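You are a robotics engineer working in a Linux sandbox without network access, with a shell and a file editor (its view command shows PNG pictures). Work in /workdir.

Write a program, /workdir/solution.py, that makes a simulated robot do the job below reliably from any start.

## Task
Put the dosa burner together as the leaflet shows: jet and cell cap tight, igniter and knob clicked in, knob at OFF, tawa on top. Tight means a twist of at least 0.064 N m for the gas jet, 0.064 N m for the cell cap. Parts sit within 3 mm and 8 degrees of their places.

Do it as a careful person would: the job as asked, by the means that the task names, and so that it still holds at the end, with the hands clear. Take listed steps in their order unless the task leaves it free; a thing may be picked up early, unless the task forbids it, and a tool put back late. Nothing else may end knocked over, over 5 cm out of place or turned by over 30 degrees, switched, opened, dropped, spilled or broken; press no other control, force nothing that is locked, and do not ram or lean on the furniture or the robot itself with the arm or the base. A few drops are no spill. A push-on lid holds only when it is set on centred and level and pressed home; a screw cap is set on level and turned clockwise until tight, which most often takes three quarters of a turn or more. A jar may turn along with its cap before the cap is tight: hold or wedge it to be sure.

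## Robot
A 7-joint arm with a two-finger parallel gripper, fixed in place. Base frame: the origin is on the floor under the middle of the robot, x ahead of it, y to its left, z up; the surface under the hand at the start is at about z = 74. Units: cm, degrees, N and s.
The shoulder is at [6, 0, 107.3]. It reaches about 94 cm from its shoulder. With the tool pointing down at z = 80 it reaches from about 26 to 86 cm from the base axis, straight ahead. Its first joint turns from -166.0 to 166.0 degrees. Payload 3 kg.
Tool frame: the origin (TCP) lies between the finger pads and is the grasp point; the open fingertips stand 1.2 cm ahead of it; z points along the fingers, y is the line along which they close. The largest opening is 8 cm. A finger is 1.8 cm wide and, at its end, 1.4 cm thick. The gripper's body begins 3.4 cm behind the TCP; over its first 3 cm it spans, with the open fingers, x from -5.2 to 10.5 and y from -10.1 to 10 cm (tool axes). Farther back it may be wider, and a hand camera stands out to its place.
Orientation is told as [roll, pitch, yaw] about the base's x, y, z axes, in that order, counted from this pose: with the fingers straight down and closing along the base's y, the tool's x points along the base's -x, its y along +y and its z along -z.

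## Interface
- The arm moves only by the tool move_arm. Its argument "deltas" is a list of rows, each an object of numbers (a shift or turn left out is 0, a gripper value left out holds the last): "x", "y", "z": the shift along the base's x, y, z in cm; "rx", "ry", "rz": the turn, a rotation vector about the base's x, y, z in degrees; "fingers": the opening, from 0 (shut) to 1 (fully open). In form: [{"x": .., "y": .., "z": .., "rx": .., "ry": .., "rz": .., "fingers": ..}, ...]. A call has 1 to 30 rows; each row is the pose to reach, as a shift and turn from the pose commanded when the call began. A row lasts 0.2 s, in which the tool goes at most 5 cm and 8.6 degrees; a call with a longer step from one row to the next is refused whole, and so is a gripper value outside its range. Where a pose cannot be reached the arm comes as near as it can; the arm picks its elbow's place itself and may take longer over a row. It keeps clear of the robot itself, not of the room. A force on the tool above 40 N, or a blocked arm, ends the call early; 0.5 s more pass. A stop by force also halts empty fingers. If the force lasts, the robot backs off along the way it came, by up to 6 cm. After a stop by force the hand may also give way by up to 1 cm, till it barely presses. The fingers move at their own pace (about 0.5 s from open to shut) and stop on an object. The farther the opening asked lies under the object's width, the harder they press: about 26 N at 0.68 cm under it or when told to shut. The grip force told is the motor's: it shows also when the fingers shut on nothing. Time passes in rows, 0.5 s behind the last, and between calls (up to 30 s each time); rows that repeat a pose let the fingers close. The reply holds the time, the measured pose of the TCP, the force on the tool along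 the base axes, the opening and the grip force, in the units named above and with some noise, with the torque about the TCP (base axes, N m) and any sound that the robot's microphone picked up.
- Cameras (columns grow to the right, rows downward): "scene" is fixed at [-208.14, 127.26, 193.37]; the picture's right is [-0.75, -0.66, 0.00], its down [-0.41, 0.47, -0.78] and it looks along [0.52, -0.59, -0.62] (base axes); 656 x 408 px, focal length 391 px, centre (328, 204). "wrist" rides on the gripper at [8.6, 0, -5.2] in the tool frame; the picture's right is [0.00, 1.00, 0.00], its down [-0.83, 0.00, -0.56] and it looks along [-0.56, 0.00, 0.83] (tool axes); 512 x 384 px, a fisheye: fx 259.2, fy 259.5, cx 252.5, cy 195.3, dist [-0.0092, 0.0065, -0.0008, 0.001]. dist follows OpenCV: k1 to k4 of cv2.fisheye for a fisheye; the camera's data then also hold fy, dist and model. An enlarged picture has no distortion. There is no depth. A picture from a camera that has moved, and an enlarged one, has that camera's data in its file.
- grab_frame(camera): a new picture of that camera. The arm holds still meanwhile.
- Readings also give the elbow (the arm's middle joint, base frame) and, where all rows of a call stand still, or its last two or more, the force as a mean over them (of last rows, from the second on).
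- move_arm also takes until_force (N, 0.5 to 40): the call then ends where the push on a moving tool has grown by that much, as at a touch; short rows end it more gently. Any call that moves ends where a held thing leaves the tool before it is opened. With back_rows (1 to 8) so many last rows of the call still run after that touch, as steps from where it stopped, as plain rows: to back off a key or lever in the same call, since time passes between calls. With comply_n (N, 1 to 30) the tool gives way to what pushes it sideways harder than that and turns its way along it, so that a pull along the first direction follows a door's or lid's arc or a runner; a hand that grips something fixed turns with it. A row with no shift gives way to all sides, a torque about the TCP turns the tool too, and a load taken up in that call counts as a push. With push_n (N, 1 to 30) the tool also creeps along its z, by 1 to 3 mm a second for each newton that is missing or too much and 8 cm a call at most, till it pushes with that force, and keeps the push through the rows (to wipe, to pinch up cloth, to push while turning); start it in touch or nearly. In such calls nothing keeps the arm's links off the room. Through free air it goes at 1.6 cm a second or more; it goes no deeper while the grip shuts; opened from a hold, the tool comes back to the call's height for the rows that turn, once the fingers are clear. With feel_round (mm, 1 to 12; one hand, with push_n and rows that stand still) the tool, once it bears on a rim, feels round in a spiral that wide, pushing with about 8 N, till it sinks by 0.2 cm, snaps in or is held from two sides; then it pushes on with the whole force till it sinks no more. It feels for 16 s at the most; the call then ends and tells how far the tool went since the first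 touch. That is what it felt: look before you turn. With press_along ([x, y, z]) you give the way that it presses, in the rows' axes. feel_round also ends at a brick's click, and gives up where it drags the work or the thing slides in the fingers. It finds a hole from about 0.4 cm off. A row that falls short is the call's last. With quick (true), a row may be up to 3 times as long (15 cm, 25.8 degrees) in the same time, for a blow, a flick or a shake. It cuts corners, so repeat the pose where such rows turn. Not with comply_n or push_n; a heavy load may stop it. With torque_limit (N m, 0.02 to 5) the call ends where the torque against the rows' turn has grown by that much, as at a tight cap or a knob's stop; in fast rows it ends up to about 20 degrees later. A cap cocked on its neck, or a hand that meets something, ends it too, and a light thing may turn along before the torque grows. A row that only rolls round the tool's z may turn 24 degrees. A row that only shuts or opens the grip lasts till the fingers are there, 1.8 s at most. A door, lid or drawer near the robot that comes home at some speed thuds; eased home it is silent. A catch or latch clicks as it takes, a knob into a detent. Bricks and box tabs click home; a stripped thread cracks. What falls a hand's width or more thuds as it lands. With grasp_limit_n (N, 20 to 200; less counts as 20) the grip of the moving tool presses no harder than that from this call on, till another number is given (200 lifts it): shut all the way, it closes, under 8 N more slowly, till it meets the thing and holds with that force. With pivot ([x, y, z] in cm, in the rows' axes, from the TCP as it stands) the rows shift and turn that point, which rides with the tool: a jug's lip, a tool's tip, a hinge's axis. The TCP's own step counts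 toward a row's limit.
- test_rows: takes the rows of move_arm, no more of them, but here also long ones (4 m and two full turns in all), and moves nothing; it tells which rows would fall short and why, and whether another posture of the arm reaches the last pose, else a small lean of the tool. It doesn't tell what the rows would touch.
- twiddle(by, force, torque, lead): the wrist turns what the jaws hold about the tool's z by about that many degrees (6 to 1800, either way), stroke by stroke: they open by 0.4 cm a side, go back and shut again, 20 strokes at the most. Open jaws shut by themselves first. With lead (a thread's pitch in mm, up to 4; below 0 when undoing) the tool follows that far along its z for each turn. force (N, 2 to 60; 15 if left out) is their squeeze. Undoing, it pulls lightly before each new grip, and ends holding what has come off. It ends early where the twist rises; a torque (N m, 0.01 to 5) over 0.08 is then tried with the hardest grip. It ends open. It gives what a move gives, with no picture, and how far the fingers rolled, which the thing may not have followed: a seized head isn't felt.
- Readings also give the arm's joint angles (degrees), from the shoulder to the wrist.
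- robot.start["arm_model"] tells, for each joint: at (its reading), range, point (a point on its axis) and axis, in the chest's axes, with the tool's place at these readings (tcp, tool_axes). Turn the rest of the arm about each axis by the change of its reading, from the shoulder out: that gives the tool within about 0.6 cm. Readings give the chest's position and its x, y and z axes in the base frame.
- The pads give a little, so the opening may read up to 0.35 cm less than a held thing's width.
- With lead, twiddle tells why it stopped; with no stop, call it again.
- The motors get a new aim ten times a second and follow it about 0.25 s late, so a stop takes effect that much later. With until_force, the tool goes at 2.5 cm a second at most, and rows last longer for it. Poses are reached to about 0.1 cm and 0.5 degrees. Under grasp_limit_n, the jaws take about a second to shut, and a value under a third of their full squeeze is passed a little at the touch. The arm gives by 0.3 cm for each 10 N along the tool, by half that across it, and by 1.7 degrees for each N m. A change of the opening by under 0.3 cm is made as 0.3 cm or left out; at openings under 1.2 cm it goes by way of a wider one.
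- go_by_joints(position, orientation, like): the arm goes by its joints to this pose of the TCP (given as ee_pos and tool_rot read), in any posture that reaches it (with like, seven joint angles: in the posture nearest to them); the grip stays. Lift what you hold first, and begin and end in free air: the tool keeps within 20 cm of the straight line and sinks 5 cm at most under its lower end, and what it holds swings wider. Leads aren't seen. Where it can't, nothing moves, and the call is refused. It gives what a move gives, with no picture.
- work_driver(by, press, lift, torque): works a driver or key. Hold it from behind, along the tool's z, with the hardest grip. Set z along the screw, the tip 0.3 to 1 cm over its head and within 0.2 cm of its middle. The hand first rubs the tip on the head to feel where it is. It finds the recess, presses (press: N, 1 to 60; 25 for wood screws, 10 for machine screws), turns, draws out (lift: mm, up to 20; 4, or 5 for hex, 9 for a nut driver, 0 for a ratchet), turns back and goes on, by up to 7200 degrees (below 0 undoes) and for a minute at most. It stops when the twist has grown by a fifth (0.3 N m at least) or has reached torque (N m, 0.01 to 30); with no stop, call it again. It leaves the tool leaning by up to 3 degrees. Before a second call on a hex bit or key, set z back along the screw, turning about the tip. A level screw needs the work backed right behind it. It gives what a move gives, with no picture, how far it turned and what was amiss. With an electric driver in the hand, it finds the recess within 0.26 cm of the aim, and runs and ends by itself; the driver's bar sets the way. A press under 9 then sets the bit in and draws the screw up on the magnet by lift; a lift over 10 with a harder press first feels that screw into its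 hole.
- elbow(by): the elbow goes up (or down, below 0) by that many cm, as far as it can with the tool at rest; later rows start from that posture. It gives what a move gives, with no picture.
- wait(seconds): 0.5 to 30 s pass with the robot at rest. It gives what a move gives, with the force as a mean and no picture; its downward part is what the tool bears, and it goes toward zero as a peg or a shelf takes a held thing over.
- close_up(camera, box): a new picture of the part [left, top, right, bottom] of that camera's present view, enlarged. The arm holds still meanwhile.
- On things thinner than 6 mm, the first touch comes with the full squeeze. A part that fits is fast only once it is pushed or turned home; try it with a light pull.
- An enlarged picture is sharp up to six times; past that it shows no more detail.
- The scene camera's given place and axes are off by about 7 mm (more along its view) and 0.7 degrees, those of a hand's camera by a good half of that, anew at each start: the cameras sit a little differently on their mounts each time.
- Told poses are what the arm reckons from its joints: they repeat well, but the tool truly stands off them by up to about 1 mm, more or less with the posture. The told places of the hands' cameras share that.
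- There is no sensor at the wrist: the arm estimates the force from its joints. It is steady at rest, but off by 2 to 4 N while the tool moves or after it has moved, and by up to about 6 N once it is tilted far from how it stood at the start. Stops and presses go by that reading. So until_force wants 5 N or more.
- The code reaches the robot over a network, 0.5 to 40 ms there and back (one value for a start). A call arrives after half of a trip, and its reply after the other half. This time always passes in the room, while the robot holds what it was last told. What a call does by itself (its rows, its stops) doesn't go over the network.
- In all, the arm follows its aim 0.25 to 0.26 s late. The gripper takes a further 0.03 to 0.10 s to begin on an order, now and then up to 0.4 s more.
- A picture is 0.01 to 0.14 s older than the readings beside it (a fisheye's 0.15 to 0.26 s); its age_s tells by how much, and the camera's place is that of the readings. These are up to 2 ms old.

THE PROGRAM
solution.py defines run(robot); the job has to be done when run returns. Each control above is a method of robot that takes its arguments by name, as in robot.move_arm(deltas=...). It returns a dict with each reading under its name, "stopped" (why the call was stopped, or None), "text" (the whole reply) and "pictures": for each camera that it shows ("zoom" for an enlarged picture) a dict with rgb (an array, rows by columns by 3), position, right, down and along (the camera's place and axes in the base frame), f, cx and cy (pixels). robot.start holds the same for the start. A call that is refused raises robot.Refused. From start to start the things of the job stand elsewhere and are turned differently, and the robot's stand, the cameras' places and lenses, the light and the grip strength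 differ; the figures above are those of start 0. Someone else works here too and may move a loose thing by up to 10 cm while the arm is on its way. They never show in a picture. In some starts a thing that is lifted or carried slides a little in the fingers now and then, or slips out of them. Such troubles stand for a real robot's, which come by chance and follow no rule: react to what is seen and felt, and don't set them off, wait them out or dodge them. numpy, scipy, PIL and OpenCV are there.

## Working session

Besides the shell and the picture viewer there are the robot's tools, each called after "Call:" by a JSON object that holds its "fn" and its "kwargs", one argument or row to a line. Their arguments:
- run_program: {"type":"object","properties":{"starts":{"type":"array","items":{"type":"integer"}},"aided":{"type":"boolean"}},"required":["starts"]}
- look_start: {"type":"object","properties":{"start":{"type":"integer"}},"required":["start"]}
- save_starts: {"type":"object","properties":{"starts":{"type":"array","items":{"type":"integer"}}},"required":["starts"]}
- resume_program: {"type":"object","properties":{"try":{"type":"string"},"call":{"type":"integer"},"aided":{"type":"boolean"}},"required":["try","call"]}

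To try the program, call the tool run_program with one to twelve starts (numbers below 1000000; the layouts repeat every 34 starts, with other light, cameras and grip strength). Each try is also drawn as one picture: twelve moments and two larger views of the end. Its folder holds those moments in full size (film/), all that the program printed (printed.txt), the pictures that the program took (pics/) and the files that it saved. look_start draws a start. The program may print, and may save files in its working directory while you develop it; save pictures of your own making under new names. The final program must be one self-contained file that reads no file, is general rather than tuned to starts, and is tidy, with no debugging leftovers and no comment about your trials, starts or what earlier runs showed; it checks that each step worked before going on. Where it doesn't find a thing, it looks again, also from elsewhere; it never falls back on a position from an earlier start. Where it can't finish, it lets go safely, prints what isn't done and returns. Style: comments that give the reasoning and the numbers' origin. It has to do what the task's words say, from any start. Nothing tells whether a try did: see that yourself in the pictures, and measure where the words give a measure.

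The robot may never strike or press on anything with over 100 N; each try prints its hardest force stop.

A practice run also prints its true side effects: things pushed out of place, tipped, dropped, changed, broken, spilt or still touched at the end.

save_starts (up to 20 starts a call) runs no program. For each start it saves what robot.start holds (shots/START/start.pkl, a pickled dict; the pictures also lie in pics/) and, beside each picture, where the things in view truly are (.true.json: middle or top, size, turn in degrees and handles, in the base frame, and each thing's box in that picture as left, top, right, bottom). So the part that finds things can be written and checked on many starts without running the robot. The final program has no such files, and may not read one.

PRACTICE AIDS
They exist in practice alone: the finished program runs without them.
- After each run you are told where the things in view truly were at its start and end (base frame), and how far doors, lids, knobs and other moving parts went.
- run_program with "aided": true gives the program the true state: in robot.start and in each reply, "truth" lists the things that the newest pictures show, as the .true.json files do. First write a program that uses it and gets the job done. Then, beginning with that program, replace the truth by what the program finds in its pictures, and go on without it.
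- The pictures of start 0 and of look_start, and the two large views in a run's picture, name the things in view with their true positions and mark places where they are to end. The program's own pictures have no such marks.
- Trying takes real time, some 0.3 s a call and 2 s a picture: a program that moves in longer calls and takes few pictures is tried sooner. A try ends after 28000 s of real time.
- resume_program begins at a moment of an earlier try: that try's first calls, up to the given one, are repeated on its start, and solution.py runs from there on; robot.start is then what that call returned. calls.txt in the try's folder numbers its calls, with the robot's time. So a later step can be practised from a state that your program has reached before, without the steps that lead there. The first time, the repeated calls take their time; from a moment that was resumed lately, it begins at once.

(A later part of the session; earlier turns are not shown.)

View /workdir/dev/w0.png

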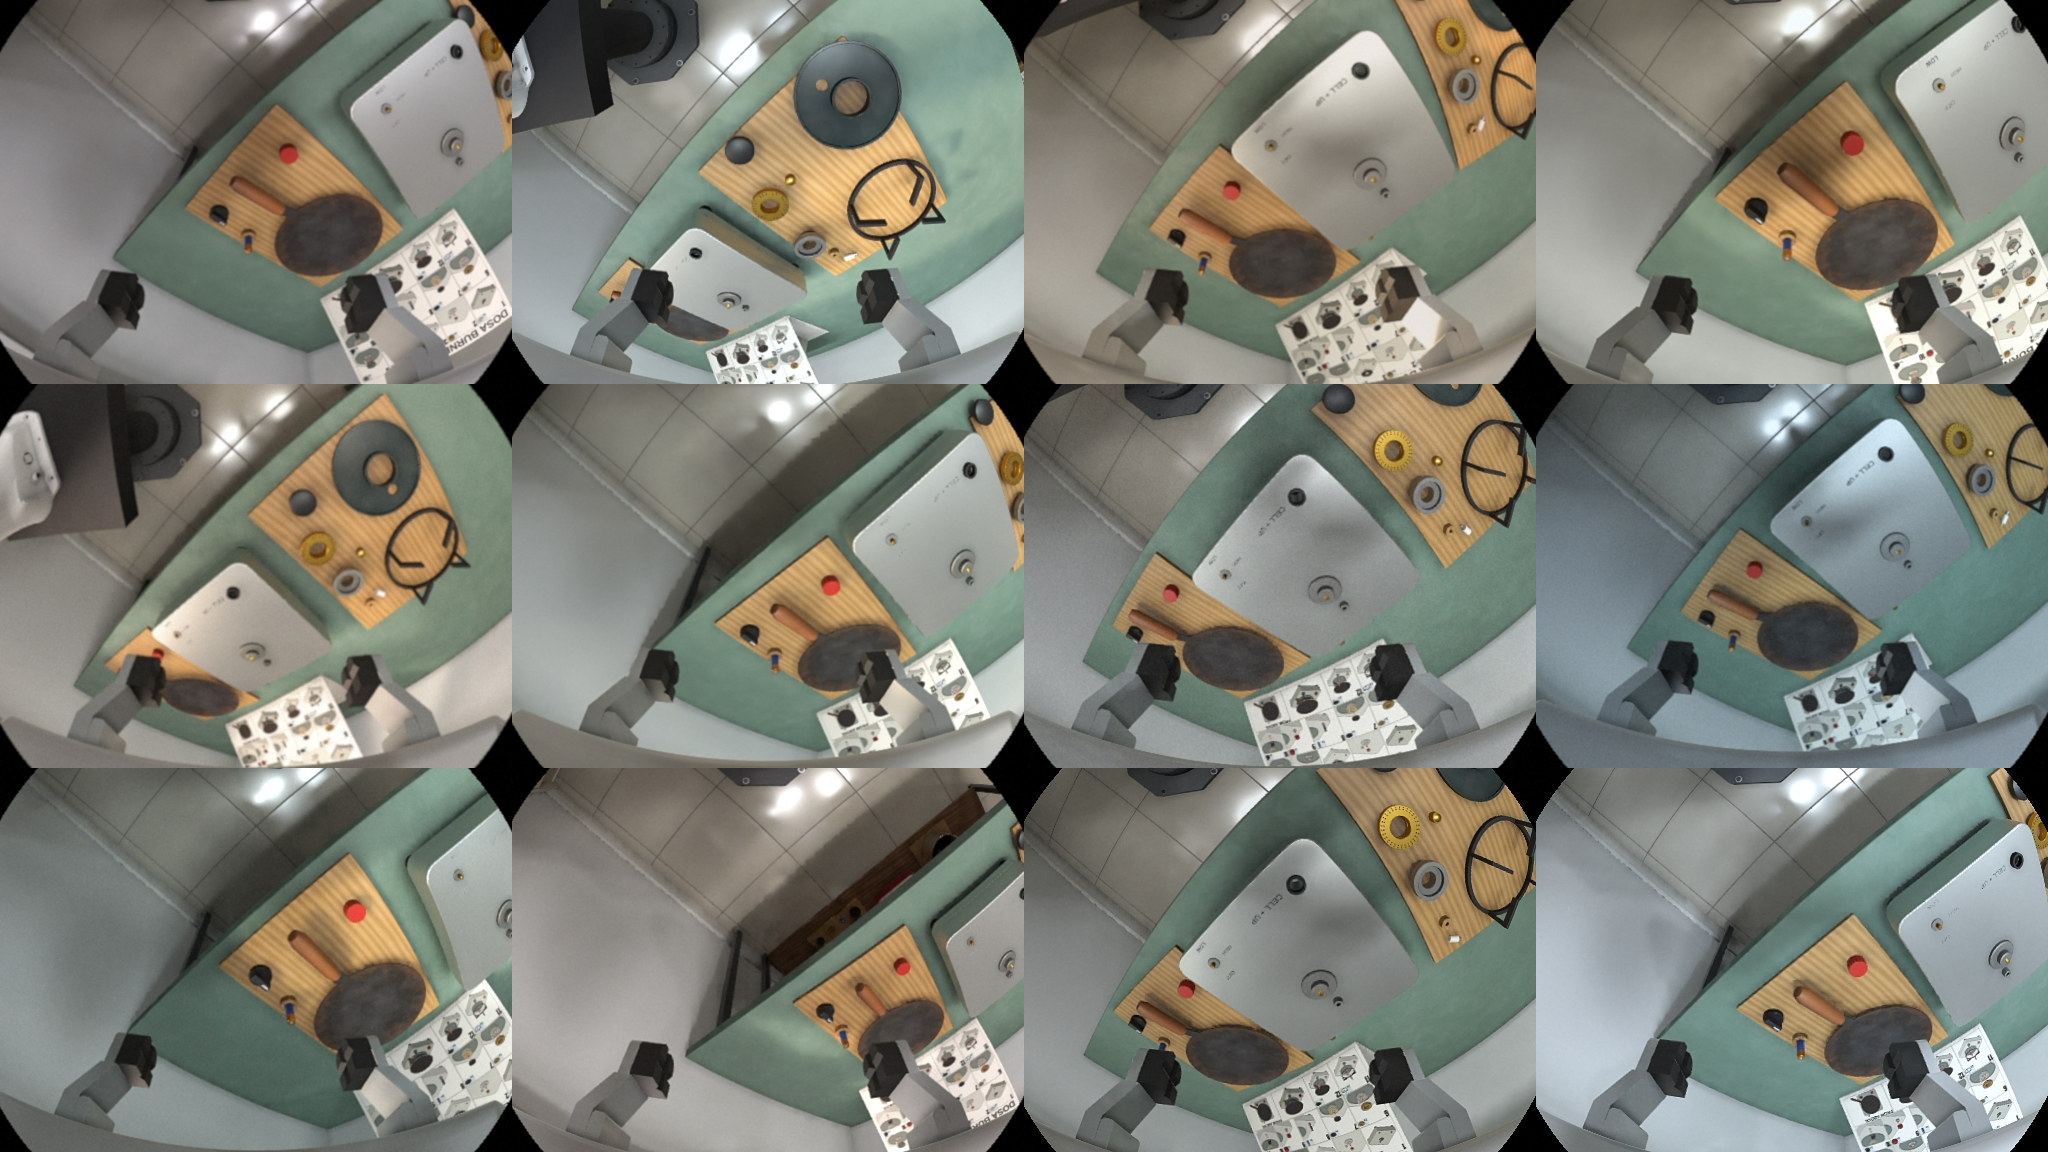

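View /workdir/dev/w2.png

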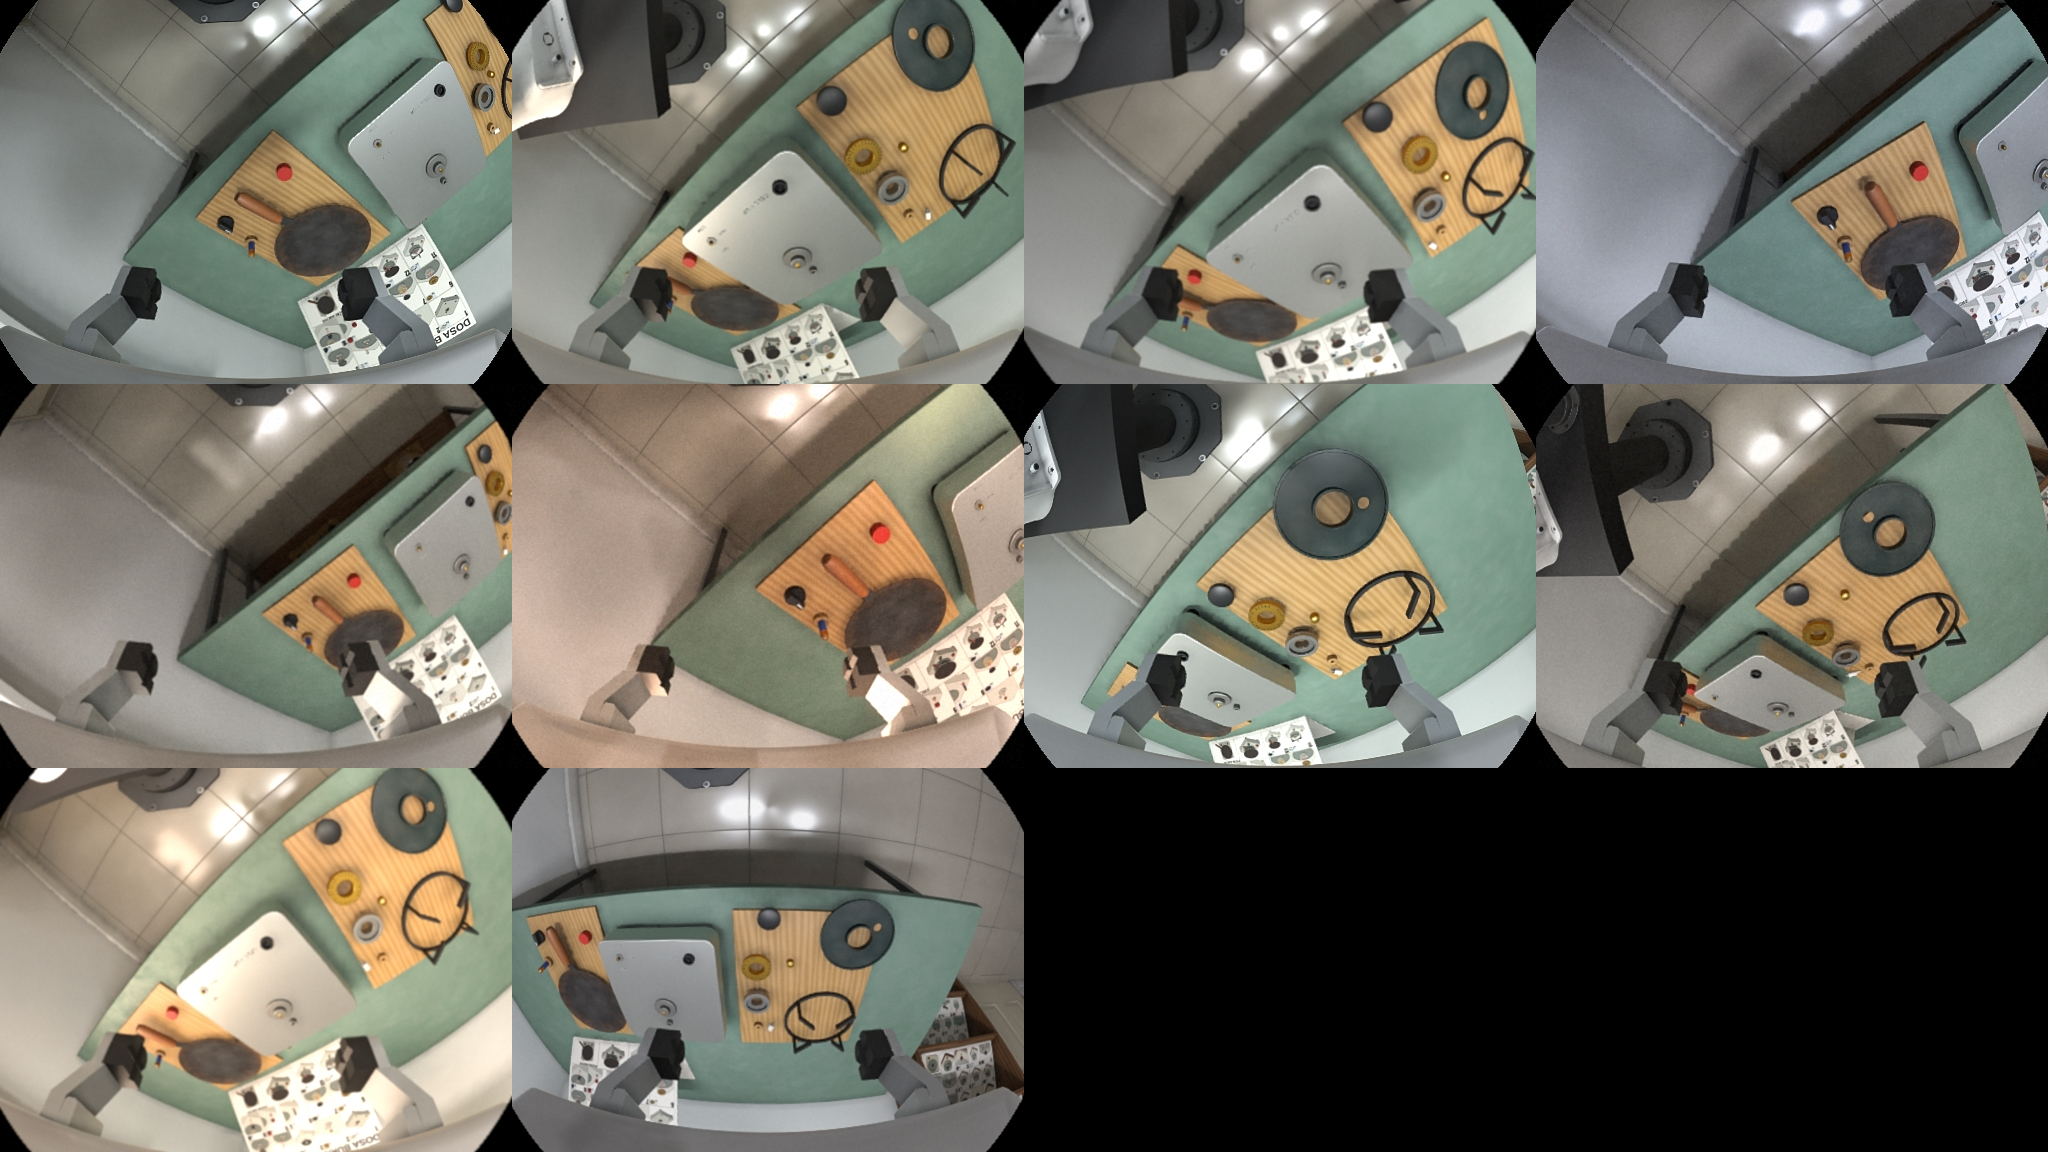

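```bash
cd /workdir; for n in "spark igniter" "gas jet" "gas knob" "igniter cell" "cell cap" "black iron" "drip pan" "round pan" "burner cup" "flame ring" "burner top" "parts board"; do echo "== $n"; grep "$n" dev/survey.txt | sed "s/ *$n//" | awk '{printf "%s | ", $0; if (NR%2==0) print ""}'; echo; done; grep '^      ' dev/survey.txt | sed 's/\[.*//' | sort | uniq -c
```

```text
== spark igniter
 [-23.1  15.8] 75.6 [1.2, 1.2, 3.4] 110.0 90 |  [-20.8  15.1] 75.6 [1.2, 1.2, 3.4] 166.0 90 | 
 [-22.3  12.3] 75.6 [1.2, 1.2, 3.4] 127.0 90 |  [-21.9  11. ] 75.6 [1.2, 1.2, 3.4] 145.0 90 | 
 [-24.7  11.2] 75.6 [1.2, 1.2, 3.4] -61.0 90 |  [-21.9  17.2] 75.6 [1.2, 1.2, 3.4] 94.0 90 | 
 [-24.1  15.8] 75.6 [1.2, 1.2, 3.4] -75.0 90 |  [-23.5  17.5] 75.6 [1.2, 1.2, 3.4] 214.0 90 | 
 [-20.5  15.7] 75.6 [1.2, 1.2, 3.4] 140.0 90 |  [-19.6  10.1] 77.0 [1.2, 1.2, 3.4] 2.0 0 | 
 [-22.   11.4] 75.6 [1.2, 1.2, 3.4] 105.0 90 |  [-18.4   8. ] 75.6 [1.2, 1.2, 3.4] 126.0 90 | 
 [-22.6   8.7] 75.6 [1.2, 1.2, 3.4] 26.0 90 |  [-23.9  16.1] 75.6 [1.2, 1.2, 3.4] -136.0 90 | 
 [-15.4  10. ] 75.6 [1.2, 1.2, 3.4] -18.0 90 |  [-17.4  13. ] 75.6 [1.2, 1.2, 3.4] 165.0 90 | 
 [-16.7  13.1] 75.6 [1.2, 1.2, 3.4] 161.0 90 |  [-22.1  10.9] 75.6 [1.2, 1.2, 3.4] 32.0 90 | 
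 [-22.   12.7] 75.6 [1.2, 1.2, 3.4] 202.0 90 |  [-22.3  16.9] 75.6 [1.2, 1.2, 3.4] 83.0 90 | 
 [-20.9  11.5] 77.0 [1.2, 1.2, 3.4] -5.0 0 |  [-15.6  11.6] 75.6 [1.2, 1.2, 3.4] 71.0 90 | 
 [-20.7  12.1] 75.6 [1.2, 1.2, 3.4] -107.0 90 |  [-22.2  17.3] 75.6 [1.2, 1.2, 3.4] -107.0 90 | 
 [-15.8  18.2] 75.6 [1.2, 1.2, 3.4] 103.0 90 |  [-17.6  18. ] 75.6 [1.2, 1.2, 3.4] -102.0 90 | 
 [-17.4  18.3] 75.6 [1.2, 1.2, 3.4] -73.0 90 |  [-15.6  10. ] 75.6 [1.2, 1.2, 3.4] -96.0 90 | 
 [-17.   9.] 75.6 [1.2, 1.2, 3.4] -89.0 90 | 
== gas jet
 [-25.3  -3.7] 75.7 [1.6, 1.5, 1.4] 4.0 0 |  [-24.8  -6.8] 75.7 [1.6, 1.5, 1.4] 161.0 0 | 
 [-26.7   1.3] 75.7 [1.6, 1.5, 1.4] -9.0 0 |  [-25.9   0.4] 75.7 [1.6, 1.5, 1.4] 4.0 0 | 
 [-26.8   2.5] 75.7 [1.6, 1.5, 1.4] 134.0 0 |  [-25.9   1.6] 75.7 [1.6, 1.5, 1.4] 0.0 0 | 
 [-25.7   2.8] 75.7 [1.6, 1.5, 1.4] 2.0 0 |  [-27.4  -3.8] 75.7 [1.6, 1.5, 1.4] 169.0 0 | 
 [-23.9  -1.6] 75.7 [1.6, 1.5, 1.4] 2.0 0 |  [-25.3  -8.1] 75.7 [1.6, 1.5, 1.4] -98.0 0 | 
 [-26.  -12.1] 75.7 [1.6, 1.5, 1.4] 186.0 0 |  [-27.1   2.4] 75.7 [1.6, 1.5, 1.4] -3.0 0 | 
 [-28.1   1.1] 75.7 [1.6, 1.5, 1.4] -6.0 0 |  [-23.5   0.2] 75.7 [1.6, 1.5, 1.4] -1.0 0 | 
 [-24.7  -9.4] 75.7 [1.6, 1.5, 1.4] 158.0 0 |  [-26.8   3.5] 75.7 [1.6, 1.5, 1.4] -12.0 0 | 
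 [-23.9  -1.8] 75.7 [1.6, 1.5, 1.4] -1.0 0 |  [-26.3  -2. ] 75.7 [1.6, 1.5, 1.4] 99.0 0 | 
 [-25.1   1.8] 75.7 [1.6, 1.5, 1.4] -3.0 0 |  [-29.6  -1.4] 75.7 [1.6, 1.5, 1.4] 4.0 0 | 
 [-24.5  -1.1] 75.7 [1.6, 1.5, 1.4] -5.0 0 |  [-24.6  -1.3] 75.7 [1.6, 1.5, 1.4] 0.0 0 | 
 [-24.3   0.1] 75.7 [1.6, 1.5, 1.4] 113.0 0 |  [-24.3   4.7] 75.7 [1.6, 1.5, 1.4] -3.0 0 | 
 [-24.4   2.5] 75.7 [1.6, 1.5, 1.4] -3.0 0 |  [-24.8   3. ] 75.7 [1.6, 1.5, 1.4] -3.0 0 | 
 [-27.9  -9.9] 75.7 [1.6, 1.5, 1.4] -24.0 0 |  [-26.3  -1.3] 75.7 [1.6, 1.5, 1.4] -4.0 0 | 
 [-25.5  -6.5] 75.7 [1.6, 1.5, 1.4] 240.0 0 | 
== gas knob
 [ 39.4 -12.1] 76.2 [3.6, 3.4, 2.5] 5.0 0 |  [ 35.7 -14. ] 76.2 [3.6, 3.4, 2.5] -4.0 0 | 
 [35.7 -9.1] 76.2 [3.6, 3.4, 2.5] 1.0 0 |  [36.1 -9.9] 76.2 [3.6, 3.4, 2.5] 0.0 0 | 
 [35.4 -9.7] 76.2 [3.6, 3.4, 2.5] -4.0 0 |  [ 37.3 -16.7] 76.2 [3.6, 3.4, 2.5] -2.0 0 | 
 [38.2 -8.2] 76.2 [3.6, 3.4, 2.5] 6.0 0 |  [ 38.4 -13.5] 76.2 [3.6, 3.4, 2.5] 1.0 0 | 
 [ 36.5 -11.9] 76.2 [3.6, 3.4, 2.5] -1.0 0 |  [ 35.3 -12.5] 76.2 [3.6, 3.4, 2.5] -6.0 0 | 
 [36.2 -9.8] 76.2 [3.6, 3.4, 2.5] 1.0 0 |  [ 40.9 -12.8] 76.2 [3.6, 3.4, 2.5] 5.0 0 | 
 [ 38.5 -15.1] 76.2 [3.6, 3.4, 2.5] -4.0 0 |  [ 37.4 -11.5] 76.2 [3.6, 3.4, 2.5] 2.0 0 | 
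 [ 38.5 -13.4] 76.2 [3.6, 3.4, 2.5] -1.0 0 |  [ 35.5 -12.6] 76.2 [3.6, 3.4, 2.5] -4.0 0 | 
 [ 36.3 -13.3] 76.2 [3.6, 3.4, 2.5] -6.0 0 |  [37.3 -9. ] 76.2 [3.6, 3.4, 2.5] -1.0 0 | 
 [ 38.7 -13.2] 76.2 [3.6, 3.4, 2.5] 2.0 0 |  [ 35.4 -13.8] 76.2 [3.6, 3.4, 2.5] 0.0 0 | 
 [ 40.  -14.8] 76.2 [3.6, 3.4, 2.5] 5.0 0 |  [36.6 -9.5] 76.2 [3.6, 3.4, 2.5] -2.0 0 | 
 [ 36.8 -16.6] 76.2 [3.6, 3.4, 2.5] -9.0 0 |  [ 38.4 -12. ] 76.2 [3.6, 3.4, 2.5] -2.0 0 | 
 [ 39.  -12.3] 76.2 [3.6, 3.4, 2.5] 7.0 0 |  [ 35.  -13.4] 76.2 [3.6, 3.4, 2.5] 0.0 0 | 
 [38.6 -8.5] 76.2 [3.6, 3.4, 2.5] 4.0 0 |  [ 36.  -12.9] 76.2 [3.6, 3.4, 2.5] 2.0 0 | 

== igniter cell
 [39.4 -4.6] 77.5 [1.4, 1.4, 5.0] 5.0 0 |  [36.9 -6.6] 77.5 [1.4, 1.4, 5.0] -4.0 0 | 
 [36.3 -1.6] 77.5 [1.4, 1.4, 5.0] 1.0 0 |  [36.8 -2.5] 77.5 [1.4, 1.4, 5.0] 0.0 0 | 
 [36.6 -2.3] 77.5 [1.4, 1.4, 5.0] -4.0 0 |  [38.2 -0.7] 77.5 [1.4, 1.4, 5.0] 6.0 0 | 
 [38.9 -6. ] 77.5 [1.4, 1.4, 5.0] 1.0 0 |  [37.3 -4.3] 77.5 [1.4, 1.4, 5.0] -1.0 0 | 
 [36.8 -5.1] 77.5 [1.4, 1.4, 5.0] -6.0 0 |  [36.8 -2.3] 77.5 [1.4, 1.4, 5.0] 1.0 0 | 
 [41.  -5.2] 77.5 [1.4, 1.4, 5.0] 5.0 0 |  [39.8 -7.7] 77.5 [1.4, 1.4, 5.0] -4.0 0 | 
 [36.8 -5.1] 77.5 [1.4, 1.4, 5.0] -4.0 0 |  [37.3 -8. ] 77.5 [1.4, 1.4, 5.0] -2.0 0 | 
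 [37.9 -5.9] 77.5 [1.4, 1.4, 5.0] -6.0 0 |  [38.  -1.5] 77.5 [1.4, 1.4, 5.0] -1.0 0 | 
 [39.  -5.7] 77.5 [1.4, 1.4, 5.0] 2.0 0 |  [40.  -7.2] 77.5 [1.4, 1.4, 5.0] 5.0 0 | 
 [37.5 -2. ] 77.5 [1.4, 1.4, 5.0] -2.0 0 |  [40.3 -1.8] 77.5 [1.4, 1.4, 5.0] 5.0 0 | 
 [38.7 -9.2] 77.5 [1.4, 1.4, 5.0] -9.0 0 |  [39.4 -4.4] 77.5 [1.4, 1.4, 5.0] -2.0 0 | 
 [38.8 -4.8] 77.5 [1.4, 1.4, 5.0] 7.0 0 |  [35.7 -5.9] 77.5 [1.4, 1.4, 5.0] 0.0 0 | 
 [38.8 -1. ] 77.5 [1.4, 1.4, 5.0] 4.0 0 |  [36.4 -5.4] 77.5 [1.4, 1.4, 5.0] 2.0 0 | 

== cell cap
 [ 22.5 -12.6] 75.9 [2.9, 2.8, 1.8] 5.0 0 |  [ 19.  -11.8] 75.9 [2.9, 2.8, 1.8] -4.0 0 | 
 [19.  -8.3] 75.9 [2.9, 2.8, 1.8] 1.0 0 |  [19.3 -9. ] 75.9 [2.9, 2.8, 1.8] 0.0 0 | 
 [22.5 -7. ] 75.9 [2.9, 2.8, 1.8] -1.0 0 |  [18.7 -7.6] 75.9 [2.9, 2.8, 1.8] -4.0 0 | 
 [ 20.6 -15. ] 75.9 [2.9, 2.8, 1.8] -2.0 0 |  [21.4 -8.9] 75.9 [2.9, 2.8, 1.8] 6.0 0 | 
 [ 21.6 -12.9] 75.9 [2.9, 2.8, 1.8] 1.0 0 |  [ 19.7 -10.5] 75.9 [2.9, 2.8, 1.8] -1.0 0 | 
 [18.7 -9.7] 75.9 [2.9, 2.8, 1.8] -6.0 0 |  [19.4 -9.1] 75.9 [2.9, 2.8, 1.8] 1.0 0 | 
 [ 24.  -13.2] 75.9 [2.9, 2.8, 1.8] 5.0 0 |  [ 21.9 -12.9] 75.9 [2.9, 2.8, 1.8] -4.0 0 | 
 [ 20.6 -11.1] 75.9 [2.9, 2.8, 1.8] 2.0 0 |  [ 22.5 -13.6] 75.9 [2.9, 2.8, 1.8] 0.0 0 | 
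 [ 21.8 -12. ] 75.9 [2.9, 2.8, 1.8] -1.0 0 |  [ 18.8 -10.2] 75.9 [2.9, 2.8, 1.8] -4.0 0 | 
 [ 19.8 -10.5] 75.9 [2.9, 2.8, 1.8] -6.0 0 |  [20.5 -7.8] 75.9 [2.9, 2.8, 1.8] -1.0 0 | 
 [ 21.8 -12.9] 75.9 [2.9, 2.8, 1.8] 2.0 0 |  [ 18.7 -12.9] 75.9 [2.9, 2.8, 1.8] 0.0 0 | 
 [ 23.1 -15.2] 75.9 [2.9, 2.8, 1.8] 5.0 0 |  [19.8 -7.9] 75.9 [2.9, 2.8, 1.8] -2.0 0 | 
 [23.5 -9.8] 75.9 [2.9, 2.8, 1.8] 5.0 0 |  [ 20.4 -12.9] 75.9 [2.9, 2.8, 1.8] -9.0 0 | 
 [ 21.6 -10.2] 75.9 [2.9, 2.8, 1.8] -2.0 0 |  [ 22.1 -13.4] 75.9 [2.9, 2.8, 1.8] 7.0 0 | 
 [ 18.2 -12.4] 75.9 [2.9, 2.8, 1.8] 0.0 0 |  [21.8 -8.8] 75.9 [2.9, 2.8, 1.8] 4.0 0 | 
 [ 19.2 -12.5] 75.9 [2.9, 2.8, 1.8] 2.0 0 | 
== black iron
 tawa [29.3  1.7] 77.4 [36.2, 23.0, 4.8] -85.0 0 |  tawa [27.9  1.1] 77.4 [36.2, 23.0, 4.8] -94.0 0 | 
 tawa [26.7  5.5] 77.4 [36.2, 23.0, 4.8] -89.0 0 |  tawa [27.2  4.6] 77.4 [36.2, 23.0, 4.8] -90.0 0 | 
 tawa [30.9  6.5] 77.4 [36.2, 23.0, 4.8] -91.0 0 |  tawa [27.6  5.5] 77.4 [36.2, 23.0, 4.8] -94.0 0 | 
 tawa [29.2 -1.7] 77.4 [36.2, 23.0, 4.8] -92.0 0 |  tawa [28.1  5.4] 77.4 [36.2, 23.0, 4.8] -84.0 0 | 
 tawa [29.2  0.9] 77.4 [36.2, 23.0, 4.8] -89.0 0 |  tawa [27.9  2.8] 77.4 [36.2, 23.0, 4.8] -91.0 0 | 
 tawa [28.1  3. ] 77.4 [36.2, 23.0, 4.8] -96.0 0 |  tawa [27.2  4.6] 77.4 [36.2, 23.0, 4.8] -89.0 0 | 
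 tawa [31.  1.] 77.4 [36.2, 23.0, 4.8] -85.0 0 |  tawa [30.8  0.1] 77.4 [36.2, 23.0, 4.8] -94.0 0 | 
 tawa [29.1 -0.5] 77.4 [36.2, 23.0, 4.8] -92.0 0 |  tawa [28.1  2.8] 77.4 [36.2, 23.0, 4.8] -88.0 0 | 
 tawa [30.5 -0.1] 77.4 [36.2, 23.0, 4.8] -90.0 0 |  tawa [30.2  1.4] 77.4 [36.2, 23.0, 4.8] -91.0 0 | 
 tawa [27.9  2.6] 77.4 [36.2, 23.0, 4.8] -94.0 0 |  tawa [28.1 -0.6] 77.4 [36.2, 23.0, 4.8] -92.0 0 | 
 tawa [29.2  2.2] 77.4 [36.2, 23.0, 4.8] -96.0 0 |  tawa [28.7  5.7] 77.4 [36.2, 23.0, 4.8] -91.0 0 | 
 tawa [29.3  1. ] 77.4 [36.2, 23.0, 4.8] -88.0 0 |  tawa [26.7  0.8] 77.4 [36.2, 23.0, 4.8] -90.0 0 | 
 tawa [30.  -0.9] 77.4 [36.2, 23.0, 4.8] -85.0 0 |  tawa [28.3  5.4] 77.4 [36.2, 23.0, 4.8] -92.0 0 | 
 tawa [30.2  4.5] 77.4 [36.2, 23.0, 4.8] -85.0 0 |  tawa [30.4 -0.8] 77.4 [36.2, 23.0, 4.8] -99.0 0 | 
 tawa [30.2  3. ] 77.4 [36.2, 23.0, 4.8] -92.0 0 |  tawa [28.4  1.1] 77.4 [36.2, 23.0, 4.8] -83.0 0 | 
 tawa [29.   3.1] 77.4 [36.2, 23.0, 4.8] -90.0 0 |  tawa [26.2  1.3] 77.4 [36.2, 23.0, 4.8] -90.0 0 | 
 tawa [28.8  5.3] 77.4 [36.2, 23.0, 4.8] -86.0 0 |  tawa [26.7  1.4] 77.4 [36.2, 23.0, 4.8] -88.0 0 | 

== drip pan
 [-38.8 -10.3] 75.7 [15.6, 15.6, 1.4] -86.0 0 |  [-39.5 -10.1] 75.7 [15.6, 15.6, 1.4] 204.0 0 | 
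 [-39.   -6.3] 75.7 [15.6, 15.6, 1.4] -9.0 0 |  [-36.1  -8.5] 75.7 [15.6, 15.6, 1.4] 2.0 0 | 
 [-36.1  -9.9] 75.7 [15.6, 15.6, 1.4] 4.0 0 |  [-38.4  -4.3] 75.7 [15.6, 15.6, 1.4] 5.0 0 | 
 [-38.4  -9.4] 75.7 [15.6, 15.6, 1.4] -18.0 0 |  [-39.7 -10.5] 75.7 [15.6, 15.6, 1.4] 156.0 0 | 
 [-37.3 -12.5] 75.7 [15.6, 15.6, 1.4] -67.0 0 |  [-35.   -9.9] 75.7 [15.6, 15.6, 1.4] 1.0 0 | 
 [-40.  -8.] 75.7 [15.6, 15.6, 1.4] -103.0 0 |  [-33.8 -13.1] 75.7 [15.6, 15.6, 1.4] 6.0 0 | 
 [-35.2 -12. ] 75.7 [15.6, 15.6, 1.4] 2.0 0 |  [-35.8 -15.2] 75.7 [15.6, 15.6, 1.4] 4.0 0 | 
 [-38.4 -13.1] 75.7 [15.6, 15.6, 1.4] 41.0 0 |  [-40.1  -7.2] 75.7 [15.6, 15.6, 1.4] -6.0 0 | 
 [-39.3 -12.8] 75.7 [15.6, 15.6, 1.4] 69.0 0 |  [-37.2 -16. ] 75.7 [15.6, 15.6, 1.4] -11.0 0 | 
 [-39.5  -3.6] 75.7 [15.6, 15.6, 1.4] -12.0 0 |  [-40.8 -12.4] 75.7 [15.6, 15.6, 1.4] 73.0 0 | 
 [-40.2 -10.1] 75.7 [15.6, 15.6, 1.4] 68.0 0 |  [-36.7  -7.1] 75.7 [15.6, 15.6, 1.4] -3.0 0 | 
 [-37.8 -12. ] 75.7 [15.6, 15.6, 1.4] -96.0 0 |  [-37.9 -11. ] 75.7 [15.6, 15.6, 1.4] -77.0 0 | 
 [-37.3 -11.1] 75.7 [15.6, 15.6, 1.4] 5.0 0 |  [-38.6 -10.4] 75.7 [15.6, 15.6, 1.4] 223.0 0 | 
 [-35.7  -4.3] 75.7 [15.6, 15.6, 1.4] -3.0 0 |  [-37.8 -14.7] 75.7 [15.6, 15.6, 1.4] 65.0 0 | 
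 [-37.2  -7.6] 75.7 [15.6, 15.6, 1.4] 80.0 0 |  [-34.6 -17.7] 75.7 [15.6, 15.6, 1.4] 83.0 0 | 
 [-39.3  -8.9] 75.7 [15.6, 15.6, 1.4] 54.0 0 |  [-40.  -13.9] 75.7 [15.6, 15.6, 1.4] 194.0 0 | 
 [-40.2 -11.7] 75.7 [15.6, 15.6, 1.4] 69.0 0 |  [-38.6 -13. ] 75.7 [15.6, 15.6, 1.4] 121.0 0 | 

== round pan
 stand [-35.2  12. ] 78.0 [17.6, 17.6, 6.0] -1.0 0 |  stand [-34.2  10.5] 78.0 [17.6, 17.6, 6.0] -2.0 0 | 
 stand [-35.2  12.5] 78.0 [17.6, 17.6, 6.0] -9.0 0 |  stand [-36.1  10.7] 78.0 [17.6, 17.6, 6.0] 2.0 0 | 
 stand [-36.7   9.3] 78.0 [17.6, 17.6, 6.0] 4.0 0 |  stand [-34.2  16. ] 78.0 [17.6, 17.6, 6.0] -3.0 0 | 
 stand [-36.1  11.3] 78.0 [17.6, 17.6, 6.0] 0.0 0 |  stand [-36.3  12.2] 78.0 [17.6, 17.6, 6.0] 2.0 0 | 
 stand [-34.4   9.3] 78.0 [17.6, 17.6, 6.0] 2.0 0 |  stand [-34.5   9.3] 78.0 [17.6, 17.6, 6.0] 1.0 0 | 
 stand [-35.5  11. ] 78.0 [17.6, 17.6, 6.0] -5.0 0 |  stand [-34.6   7.7] 78.0 [17.6, 17.6, 6.0] 2.0 0 | 
 stand [-34.6   9.6] 78.0 [17.6, 17.6, 6.0] 95.0 0 |  stand [-34.9   3.6] 78.0 [17.6, 17.6, 6.0] 189.0 0 | 
 stand [-38.2   9. ] 78.0 [17.6, 17.6, 6.0] -94.0 0 |  stand [-37.2  11.8] 78.0 [17.6, 17.6, 6.0] -6.0 0 | 
 stand [-33.6  10.1] 78.0 [17.6, 17.6, 6.0] -1.0 0 |  stand [-35.1   7.1] 78.0 [17.6, 17.6, 6.0] 4.0 0 | 
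 stand [-34.7  15.1] 78.0 [17.6, 17.6, 6.0] -12.0 0 |  stand [-34.   8.] 78.0 [17.6, 17.6, 6.0] -1.0 0 | 
 stand [-34.5  10.6] 78.0 [17.6, 17.6, 6.0] 0.0 0 |  stand [-34.9  12. ] 78.0 [17.6, 17.6, 6.0] -3.0 0 | 
 stand [-36.1  11. ] 78.0 [17.6, 17.6, 6.0] -5.0 0 |  stand [-33.9   9.4] 78.0 [17.6, 17.6, 6.0] -5.0 0 | 
 stand [-34.7   8.5] 78.0 [17.6, 17.6, 6.0] 0.0 0 |  stand [-35.6  14.9] 78.0 [17.6, 17.6, 6.0] 160.0 0 | 
 stand [-34.   14.8] 78.0 [17.6, 17.6, 6.0] -3.0 0 |  stand [-37.6   9.1] 78.0 [17.6, 17.6, 6.0] -17.0 0 | 
 stand [-36.4  12.6] 78.0 [17.6, 17.6, 6.0] 167.0 0 |  stand [-37.3   5. ] 78.0 [17.6, 17.6, 6.0] 8.0 0 | 
 stand [-34.4  13.3] 78.0 [17.6, 17.6, 6.0] -3.0 0 |  stand [-34.3   9.3] 78.0 [17.6, 17.6, 6.0] 0.0 0 | 
 stand [-35.8   9.1] 78.0 [17.6, 17.6, 6.0] -4.0 0 |  stand [-34.3  10. ] 78.0 [17.6, 17.6, 6.0] 1.0 0 | 

== burner cup
 [-20.1   4.4] 76.3 [5.8, 5.8, 2.6] -1.0 0 |  [-18.2   5. ] 76.3 [5.8, 5.8, 2.6] -135.0 0 | 
 [-21.3   2.8] 76.3 [5.8, 5.8, 2.6] -9.0 0 |  [-20.7   3.8] 76.3 [5.8, 5.8, 2.6] 2.0 0 | 
 [-21.    3.1] 76.3 [5.8, 5.8, 2.6] 4.0 0 |  [-19.3   7.9] 76.3 [5.8, 5.8, 2.6] -3.0 0 | 
 [-20.9   3.9] 76.3 [5.8, 5.8, 2.6] 0.0 0 |  [-20.9   5.3] 76.3 [5.8, 5.8, 2.6] 2.0 0 | 
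 [-18.9   2.5] 76.3 [5.8, 5.8, 2.6] 2.0 0 |  [-19.    3.8] 76.3 [5.8, 5.8, 2.6] -128.0 0 | 
 [-21.    2.3] 76.3 [5.8, 5.8, 2.6] -5.0 0 |  [-19.    0.9] 76.3 [5.8, 5.8, 2.6] 2.0 0 | 
 [-19.6   0.2] 76.3 [5.8, 5.8, 2.6] 2.0 0 |  [-20.6  -2.3] 76.3 [5.8, 5.8, 2.6] 4.0 0 | 
 [-19.5   1. ] 76.3 [5.8, 5.8, 2.6] -2.0 0 |  [-22.9   2.7] 76.3 [5.8, 5.8, 2.6] -6.0 0 | 
 [-18.5   2.4] 76.3 [5.8, 5.8, 2.6] -1.0 0 |  [-19.5   0.8] 76.3 [5.8, 5.8, 2.6] 4.0 0 | 
 [-21.3   4.7] 76.3 [5.8, 5.8, 2.6] -12.0 0 |  [-18.9   0.3] 76.3 [5.8, 5.8, 2.6] -1.0 0 | 
 [-19.3   3.2] 76.3 [5.8, 5.8, 2.6] 0.0 0 |  [-20.1   3.8] 76.3 [5.8, 5.8, 2.6] -3.0 0 | 
 [-21.5   2.3] 76.3 [5.8, 5.8, 2.6] -5.0 0 |  [-19.3   0.8] 76.3 [5.8, 5.8, 2.6] -5.0 0 | 
 [-19.6   1. ] 76.3 [5.8, 5.8, 2.6] 0.0 0 |  [-18.9   4.8] 76.3 [5.8, 5.8, 2.6] -1.0 0 | 
 [-19.2   6.6] 76.3 [5.8, 5.8, 2.6] -3.0 0 |  [-20.7  -0.8] 76.3 [5.8, 5.8, 2.6] -4.0 0 | 
 [-19.3   4.6] 76.3 [5.8, 5.8, 2.6] -3.0 0 |  [-21.2  -0.1] 76.3 [5.8, 5.8, 2.6] 8.0 0 | 
 [-19.6   5.1] 76.3 [5.8, 5.8, 2.6] -3.0 0 |  [-19.1   2. ] 76.3 [5.8, 5.8, 2.6] 0.0 0 | 
 [-21.3   0.6] 76.3 [5.8, 5.8, 2.6] -4.0 0 |  [-19.    2.9] 76.3 [5.8, 5.8, 2.6] 1.0 0 | 

== flame ring
 [-20.2  -4.2] 75.8 [5.9, 5.9, 1.7] -1.0 0 |  [-19.6  -6.1] 75.8 [5.9, 5.9, 1.7] -2.0 0 | 
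 [-23.7  -4.8] 75.8 [5.9, 5.9, 1.7] 181.0 0 |  [-23.5  -5.3] 75.8 [5.9, 5.9, 1.7] -75.0 0 | 
 [-20.4  -5.5] 75.8 [5.9, 5.9, 1.7] 4.0 0 |  [-19.8  -0.7] 75.8 [5.9, 5.9, 1.7] -3.0 0 | 
 [-20.8  -4.7] 75.8 [5.9, 5.9, 1.7] 0.0 0 |  [-20.6  -3.3] 75.8 [5.9, 5.9, 1.7] 2.0 0 | 
 [-20.5  -9.4] 75.8 [5.9, 5.9, 1.7] 112.0 0 |  [-19.1  -6.4] 75.8 [5.9, 5.9, 1.7] 1.0 0 | 
 [-21.7  -6.3] 75.8 [5.9, 5.9, 1.7] -5.0 0 |  [-18.7  -7.8] 75.8 [5.9, 5.9, 1.7] 2.0 0 | 
 [-19.3  -8.4] 75.8 [5.9, 5.9, 1.7] 2.0 0 |  [-20.  -10.9] 75.8 [5.9, 5.9, 1.7] 4.0 0 | 
 [-19.8  -7.6] 75.8 [5.9, 5.9, 1.7] -2.0 0 |  [-23.9  -5.8] 75.8 [5.9, 5.9, 1.7] -6.0 0 | 
 [-18.6  -6.2] 75.8 [5.9, 5.9, 1.7] -1.0 0 |  [-18.9  -7.8] 75.8 [5.9, 5.9, 1.7] 4.0 0 | 
 [-23.1  -3.7] 75.8 [5.9, 5.9, 1.7] -12.0 0 |  [-19.1  -8.3] 75.8 [5.9, 5.9, 1.7] -1.0 0 | 
 [-19.4  -5.4] 75.8 [5.9, 5.9, 1.7] 0.0 0 |  [-22.3  -5.3] 75.8 [5.9, 5.9, 1.7] -45.0 0 | 
 [-22.3  -6.3] 75.8 [5.9, 5.9, 1.7] -5.0 0 |  [-20.   -7.8] 75.8 [5.9, 5.9, 1.7] -5.0 0 | 
 [-22.5  -7. ] 75.8 [5.9, 5.9, 1.7] 180.0 0 |  [-18.1  -3.5] 75.8 [5.9, 5.9, 1.7] -102.0 0 | 
 [-22.2  -2.7] 75.8 [5.9, 5.9, 1.7] 47.0 0 |  [-21.2  -9.2] 75.8 [5.9, 5.9, 1.7] -4.0 0 | 
 [-19.7  -4.1] 75.8 [5.9, 5.9, 1.7] -3.0 0 |  [-20.   -8.6] 75.8 [5.9, 5.9, 1.7] 8.0 0 | 
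 [-20.1  -3.5] 75.8 [5.9, 5.9, 1.7] -3.0 0 |  [-19.1  -6.6] 75.8 [5.9, 5.9, 1.7] 0.0 0 | 
 [-21.9  -8. ] 75.8 [5.9, 5.9, 1.7] -4.0 0 |  [-18.8  -5.7] 75.8 [5.9, 5.9, 1.7] 1.0 0 | 

== burner top
 [-16.6 -11.5] 75.7 [4.2, 4.2, 1.5] 88.0 0 |  [-23.4 -15.7] 75.7 [4.2, 4.2, 1.5] 43.0 0 | 
 [-23.7 -13.6] 75.7 [4.2, 4.2, 1.5] -9.0 0 |  [-23.1 -13.8] 75.7 [4.2, 4.2, 1.5] -21.0 0 | 
 [-23.1 -13.2] 75.7 [4.2, 4.2, 1.5] -59.0 0 |  [-18.5 -12.5] 75.7 [4.2, 4.2, 1.5] 23.0 0 | 
 [-20.2 -14.9] 75.7 [4.2, 4.2, 1.5] -9.0 0 |  [-18.4 -14.3] 75.7 [4.2, 4.2, 1.5] -83.0 0 | 
 [-19.9 -17.3] 75.7 [4.2, 4.2, 1.5] -132.0 0 |  [-16.1 -15.1] 75.7 [4.2, 4.2, 1.5] 166.0 0 | 
 [-26.2 -14.5] 75.7 [4.2, 4.2, 1.5] -99.0 0 |  [-18.1 -15.7] 75.7 [4.2, 4.2, 1.5] 2.0 0 | 
 [-21.2 -18.1] 75.7 [4.2, 4.2, 1.5] 206.0 0 |  [-17.2 -20.9] 75.7 [4.2, 4.2, 1.5] 121.0 0 | 
 [-19.9 -15.6] 75.7 [4.2, 4.2, 1.5] -2.0 0 |  [-24.4 -13.7] 75.7 [4.2, 4.2, 1.5] -6.0 0 | 
 [-21.2 -15.2] 75.7 [4.2, 4.2, 1.5] 161.0 0 |  [-17.8 -19.4] 75.7 [4.2, 4.2, 1.5] 152.0 0 | 
 [-24.5 -11.6] 75.7 [4.2, 4.2, 1.5] -12.0 0 |  [-21.7 -18.4] 75.7 [4.2, 4.2, 1.5] -135.0 0 | 
 [-16.6 -13.1] 75.7 [4.2, 4.2, 1.5] 137.0 0 |  [-21.7 -14.7] 75.7 [4.2, 4.2, 1.5] -47.0 0 | 
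 [-20.9 -15.6] 75.7 [4.2, 4.2, 1.5] 192.0 0 |  [-23.8 -18.6] 75.7 [4.2, 4.2, 1.5] -5.0 0 | 
 [-23.1 -19. ] 75.7 [4.2, 4.2, 1.5] -118.0 0 |  [-19.5 -13.4] 75.7 [4.2, 4.2, 1.5] 180.0 0 | 
 [-20.2 -11.7] 75.7 [4.2, 4.2, 1.5] 101.0 0 |  [-19.8 -12. ] 75.7 [4.2, 4.2, 1.5] -3.0 0 | 
 [-16.1 -19. ] 75.7 [4.2, 4.2, 1.5] 1.0 0 |  [-18.4 -11.4] 75.7 [4.2, 4.2, 1.5] 130.0 0 | 
 [-22.3 -15.8] 75.7 [4.2, 4.2, 1.5] 45.0 0 |  [-25.1 -17.1] 75.7 [4.2, 4.2, 1.5] -42.0 0 | 
 [-20.9 -16.2] 75.7 [4.2, 4.2, 1.5] 153.0 0 | 
== parts board
[25.0, 39.0, 2.2] [29.3  1.1] 75.1 [25.0, 39.0, 2.2] 5.0 0 | [29.0, 37.0, 2.2] [-29.5   1. ] 75.1 [29.0, 37.0, 2.2] -2.0 0 | 
[25.0, 39.0, 2.2] [26.6  4.8] 75.1 [25.0, 39.0, 2.2] 1.0 0 | [25.0, 39.0, 2.2] [27.2  4. ] 75.1 [25.0, 39.0, 2.2] 0.0 0 | 
[29.0, 37.0, 2.2] [-31.    0.5] 75.1 [29.0, 37.0, 2.2] 4.0 0 | [25.0, 39.0, 2.2] [27.5  4.9] 75.1 [25.0, 39.0, 2.2] -4.0 0 | 
[29.0, 37.0, 2.2] [-31.   2.] 75.1 [29.0, 37.0, 2.2] 0.0 0 | [25.0, 39.0, 2.2] [29.2  0.3] 75.1 [25.0, 39.0, 2.2] 1.0 0 | 
[29.0, 37.0, 2.2] [-31.3   1.4] 75.1 [29.0, 37.0, 2.2] -5.0 0 | [25.0, 39.0, 2.2] [27.2  4. ] 75.1 [25.0, 39.0, 2.2] 1.0 0 | 
[29.0, 37.0, 2.2] [-29.7  -1.8] 75.1 [29.0, 37.0, 2.2] 2.0 0 | [29.0, 37.0, 2.2] [-33.3   2.1] 75.1 [29.0, 37.0, 2.2] -6.0 0 | 
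[29.0, 37.0, 2.2] [-28.8   0.9] 75.1 [29.0, 37.0, 2.2] -1.0 0 | [29.0, 37.0, 2.2] [-29.5  -1.7] 75.1 [29.0, 37.0, 2.2] 4.0 0 | 
[29.0, 37.0, 2.2] [-29.2  -1.3] 75.1 [29.0, 37.0, 2.2] -1.0 0 | [25.0, 39.0, 2.2] [29.3  0.4] 75.1 [25.0, 39.0, 2.2] 2.0 0 | 
[29.0, 37.0, 2.2] [-29.6  -0.2] 75.1 [29.0, 37.0, 2.2] -5.0 0 | [25.0, 39.0, 2.2] [26.6  0.1] 75.1 [25.0, 39.0, 2.2] 0.0 0 | 
[29.0, 37.0, 2.2] [-29.1   3.2] 75.1 [29.0, 37.0, 2.2] -1.0 0 | [29.0, 37.0, 2.2] [-29.4   5.4] 75.1 [29.0, 37.0, 2.2] -3.0 0 | 
[25.0, 39.0, 2.2] [30.3 -1.3] 75.1 [25.0, 39.0, 2.2] -9.0 0 | [25.0, 39.0, 2.2] [28.5  0.5] 75.1 [25.0, 39.0, 2.2] 7.0 0 | 
[29.0, 37.0, 2.2] [-29.9   3.8] 75.1 [29.0, 37.0, 2.2] -3.0 0 | [29.0, 37.0, 2.2] [-29.3   0.1] 75.1 [29.0, 37.0, 2.2] 0.0 0 | 

     34        black iron tawa 
     34        burner cup 
     33        burner top 
     31        cell cap 
     34        drip pan 
     34        flame ring 
     29        gas jet 
     28        gas knob 
     26        igniter cell 
     24        parts board
     34        round pan stand 
     29        spark igniter 
```

```bash
cd /workdir; cat > dev/base0.py <<'E'
import numpy as np, cv2, pickle
from scipy.spatial.transform import Rotation as Rot
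R0=np.diag([-1.,1,-1])
def rot_of(rpy): return Rot.from_euler('xyz',rpy,degrees=True).as_matrix()@R0
def Rz(a): return Rot.from_euler('z',a,degrees=True).as_matrix()
def Ry(a): return Rot.from_euler('y',a,degrees=True).as_matrix()
def Rx(a): return Rot.from_euler('x',a,degrees=True).as_matrix()
class Arm:
    def __init__(s,robot):
        s.r=robot; s.last=robot.start
        s.p=np.array(robot.start['ee_pos'],float); s.R=rot_of(robot.start['tool_rot'])
    def go(s,p,R=None,step=4.5,**kw):
        p=np.array(p,float); R=s.R if R is None else R
        d=p-s.p; rv=Rot.from_matrix(R@s.R.T).as_rotvec(degrees=True)
        n=int(max(1,np.ceil(np.linalg.norm(d)/step),np.ceil(np.linalg.norm(rv)/8)))
        f=kw.pop('fingers',None)
        rows=[dict(zip(('x','y','z','rx','ry','rz'),map(float,np.r_[d,rv]*(i+1)/n))) for i in range(n)]
        if f is not None:
            for r in rows: r['fingers']=f
        s.last=s.r.move_arm(deltas=rows,**kw); s.p=p; s.R=R
        print(s.last['text'].replace('\n',' | '), s.last['stopped'])
        return s.last
def project(pic,P):
    d=np.atleast_2d(P)-pic['position']
    x,y,z=d@pic['right'],d@pic['down'],d@pic['along']
    if pic.get('model')=='fisheye':
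        r=np.hypot(x,y)+1e-12; t=np.arctan2(r,z); k=pic['dist']
        td=t*(1+k[0]*t**2+k[1]*t**4+k[2]*t**6+k[3]*t**8)
        return np.c_[pic['cx']+pic['f']*td*x/r,pic['cy']+pic['fy']*td*y/r]
    return np.c_[pic['cx']+pic['f']*x/z,pic['cy']+pic.get('fy',pic['f'])*y/z]
E
cat dev/base0.py > solution.py; cat >> solution.py <<'E'
def run(robot):
    a=Arm(robot)
    T={t['name']:t for t in robot.start['truth']}
    b=T['steel burner body']; c=np.array(b['centre']); B=Rz(b['yaw'])
    W=lambda x,y,z: np.r_[(c+B@[x,y,0])[:2],z]
    yaw=b['yaw']+90
    a.go(W(0,0,112),Rz(yaw)@R0)
    r=robot.grab_frame(camera='wrist'); print(r['text']); print(r.keys()); print({k:v for k,v in r['pictures']['wrist'].items() if k!='rgb'})
    a.go(W(0,12,112),Rz(yaw)@Ry(-15)@R0)
    r=robot.grab_frame(camera='wrist')
    for box in ([106,40,406,265],[156,60,276,150],[236,60,356,150],[156,130,276,220],[236,130,356,220]):
        r=robot.close_up(camera='wrist',box=box); print(r['text']); print({k:(v if k!='rgb' else v.shape) for k,v in r['pictures']['zoom'].items()})
E
```

```text
(no output)
```

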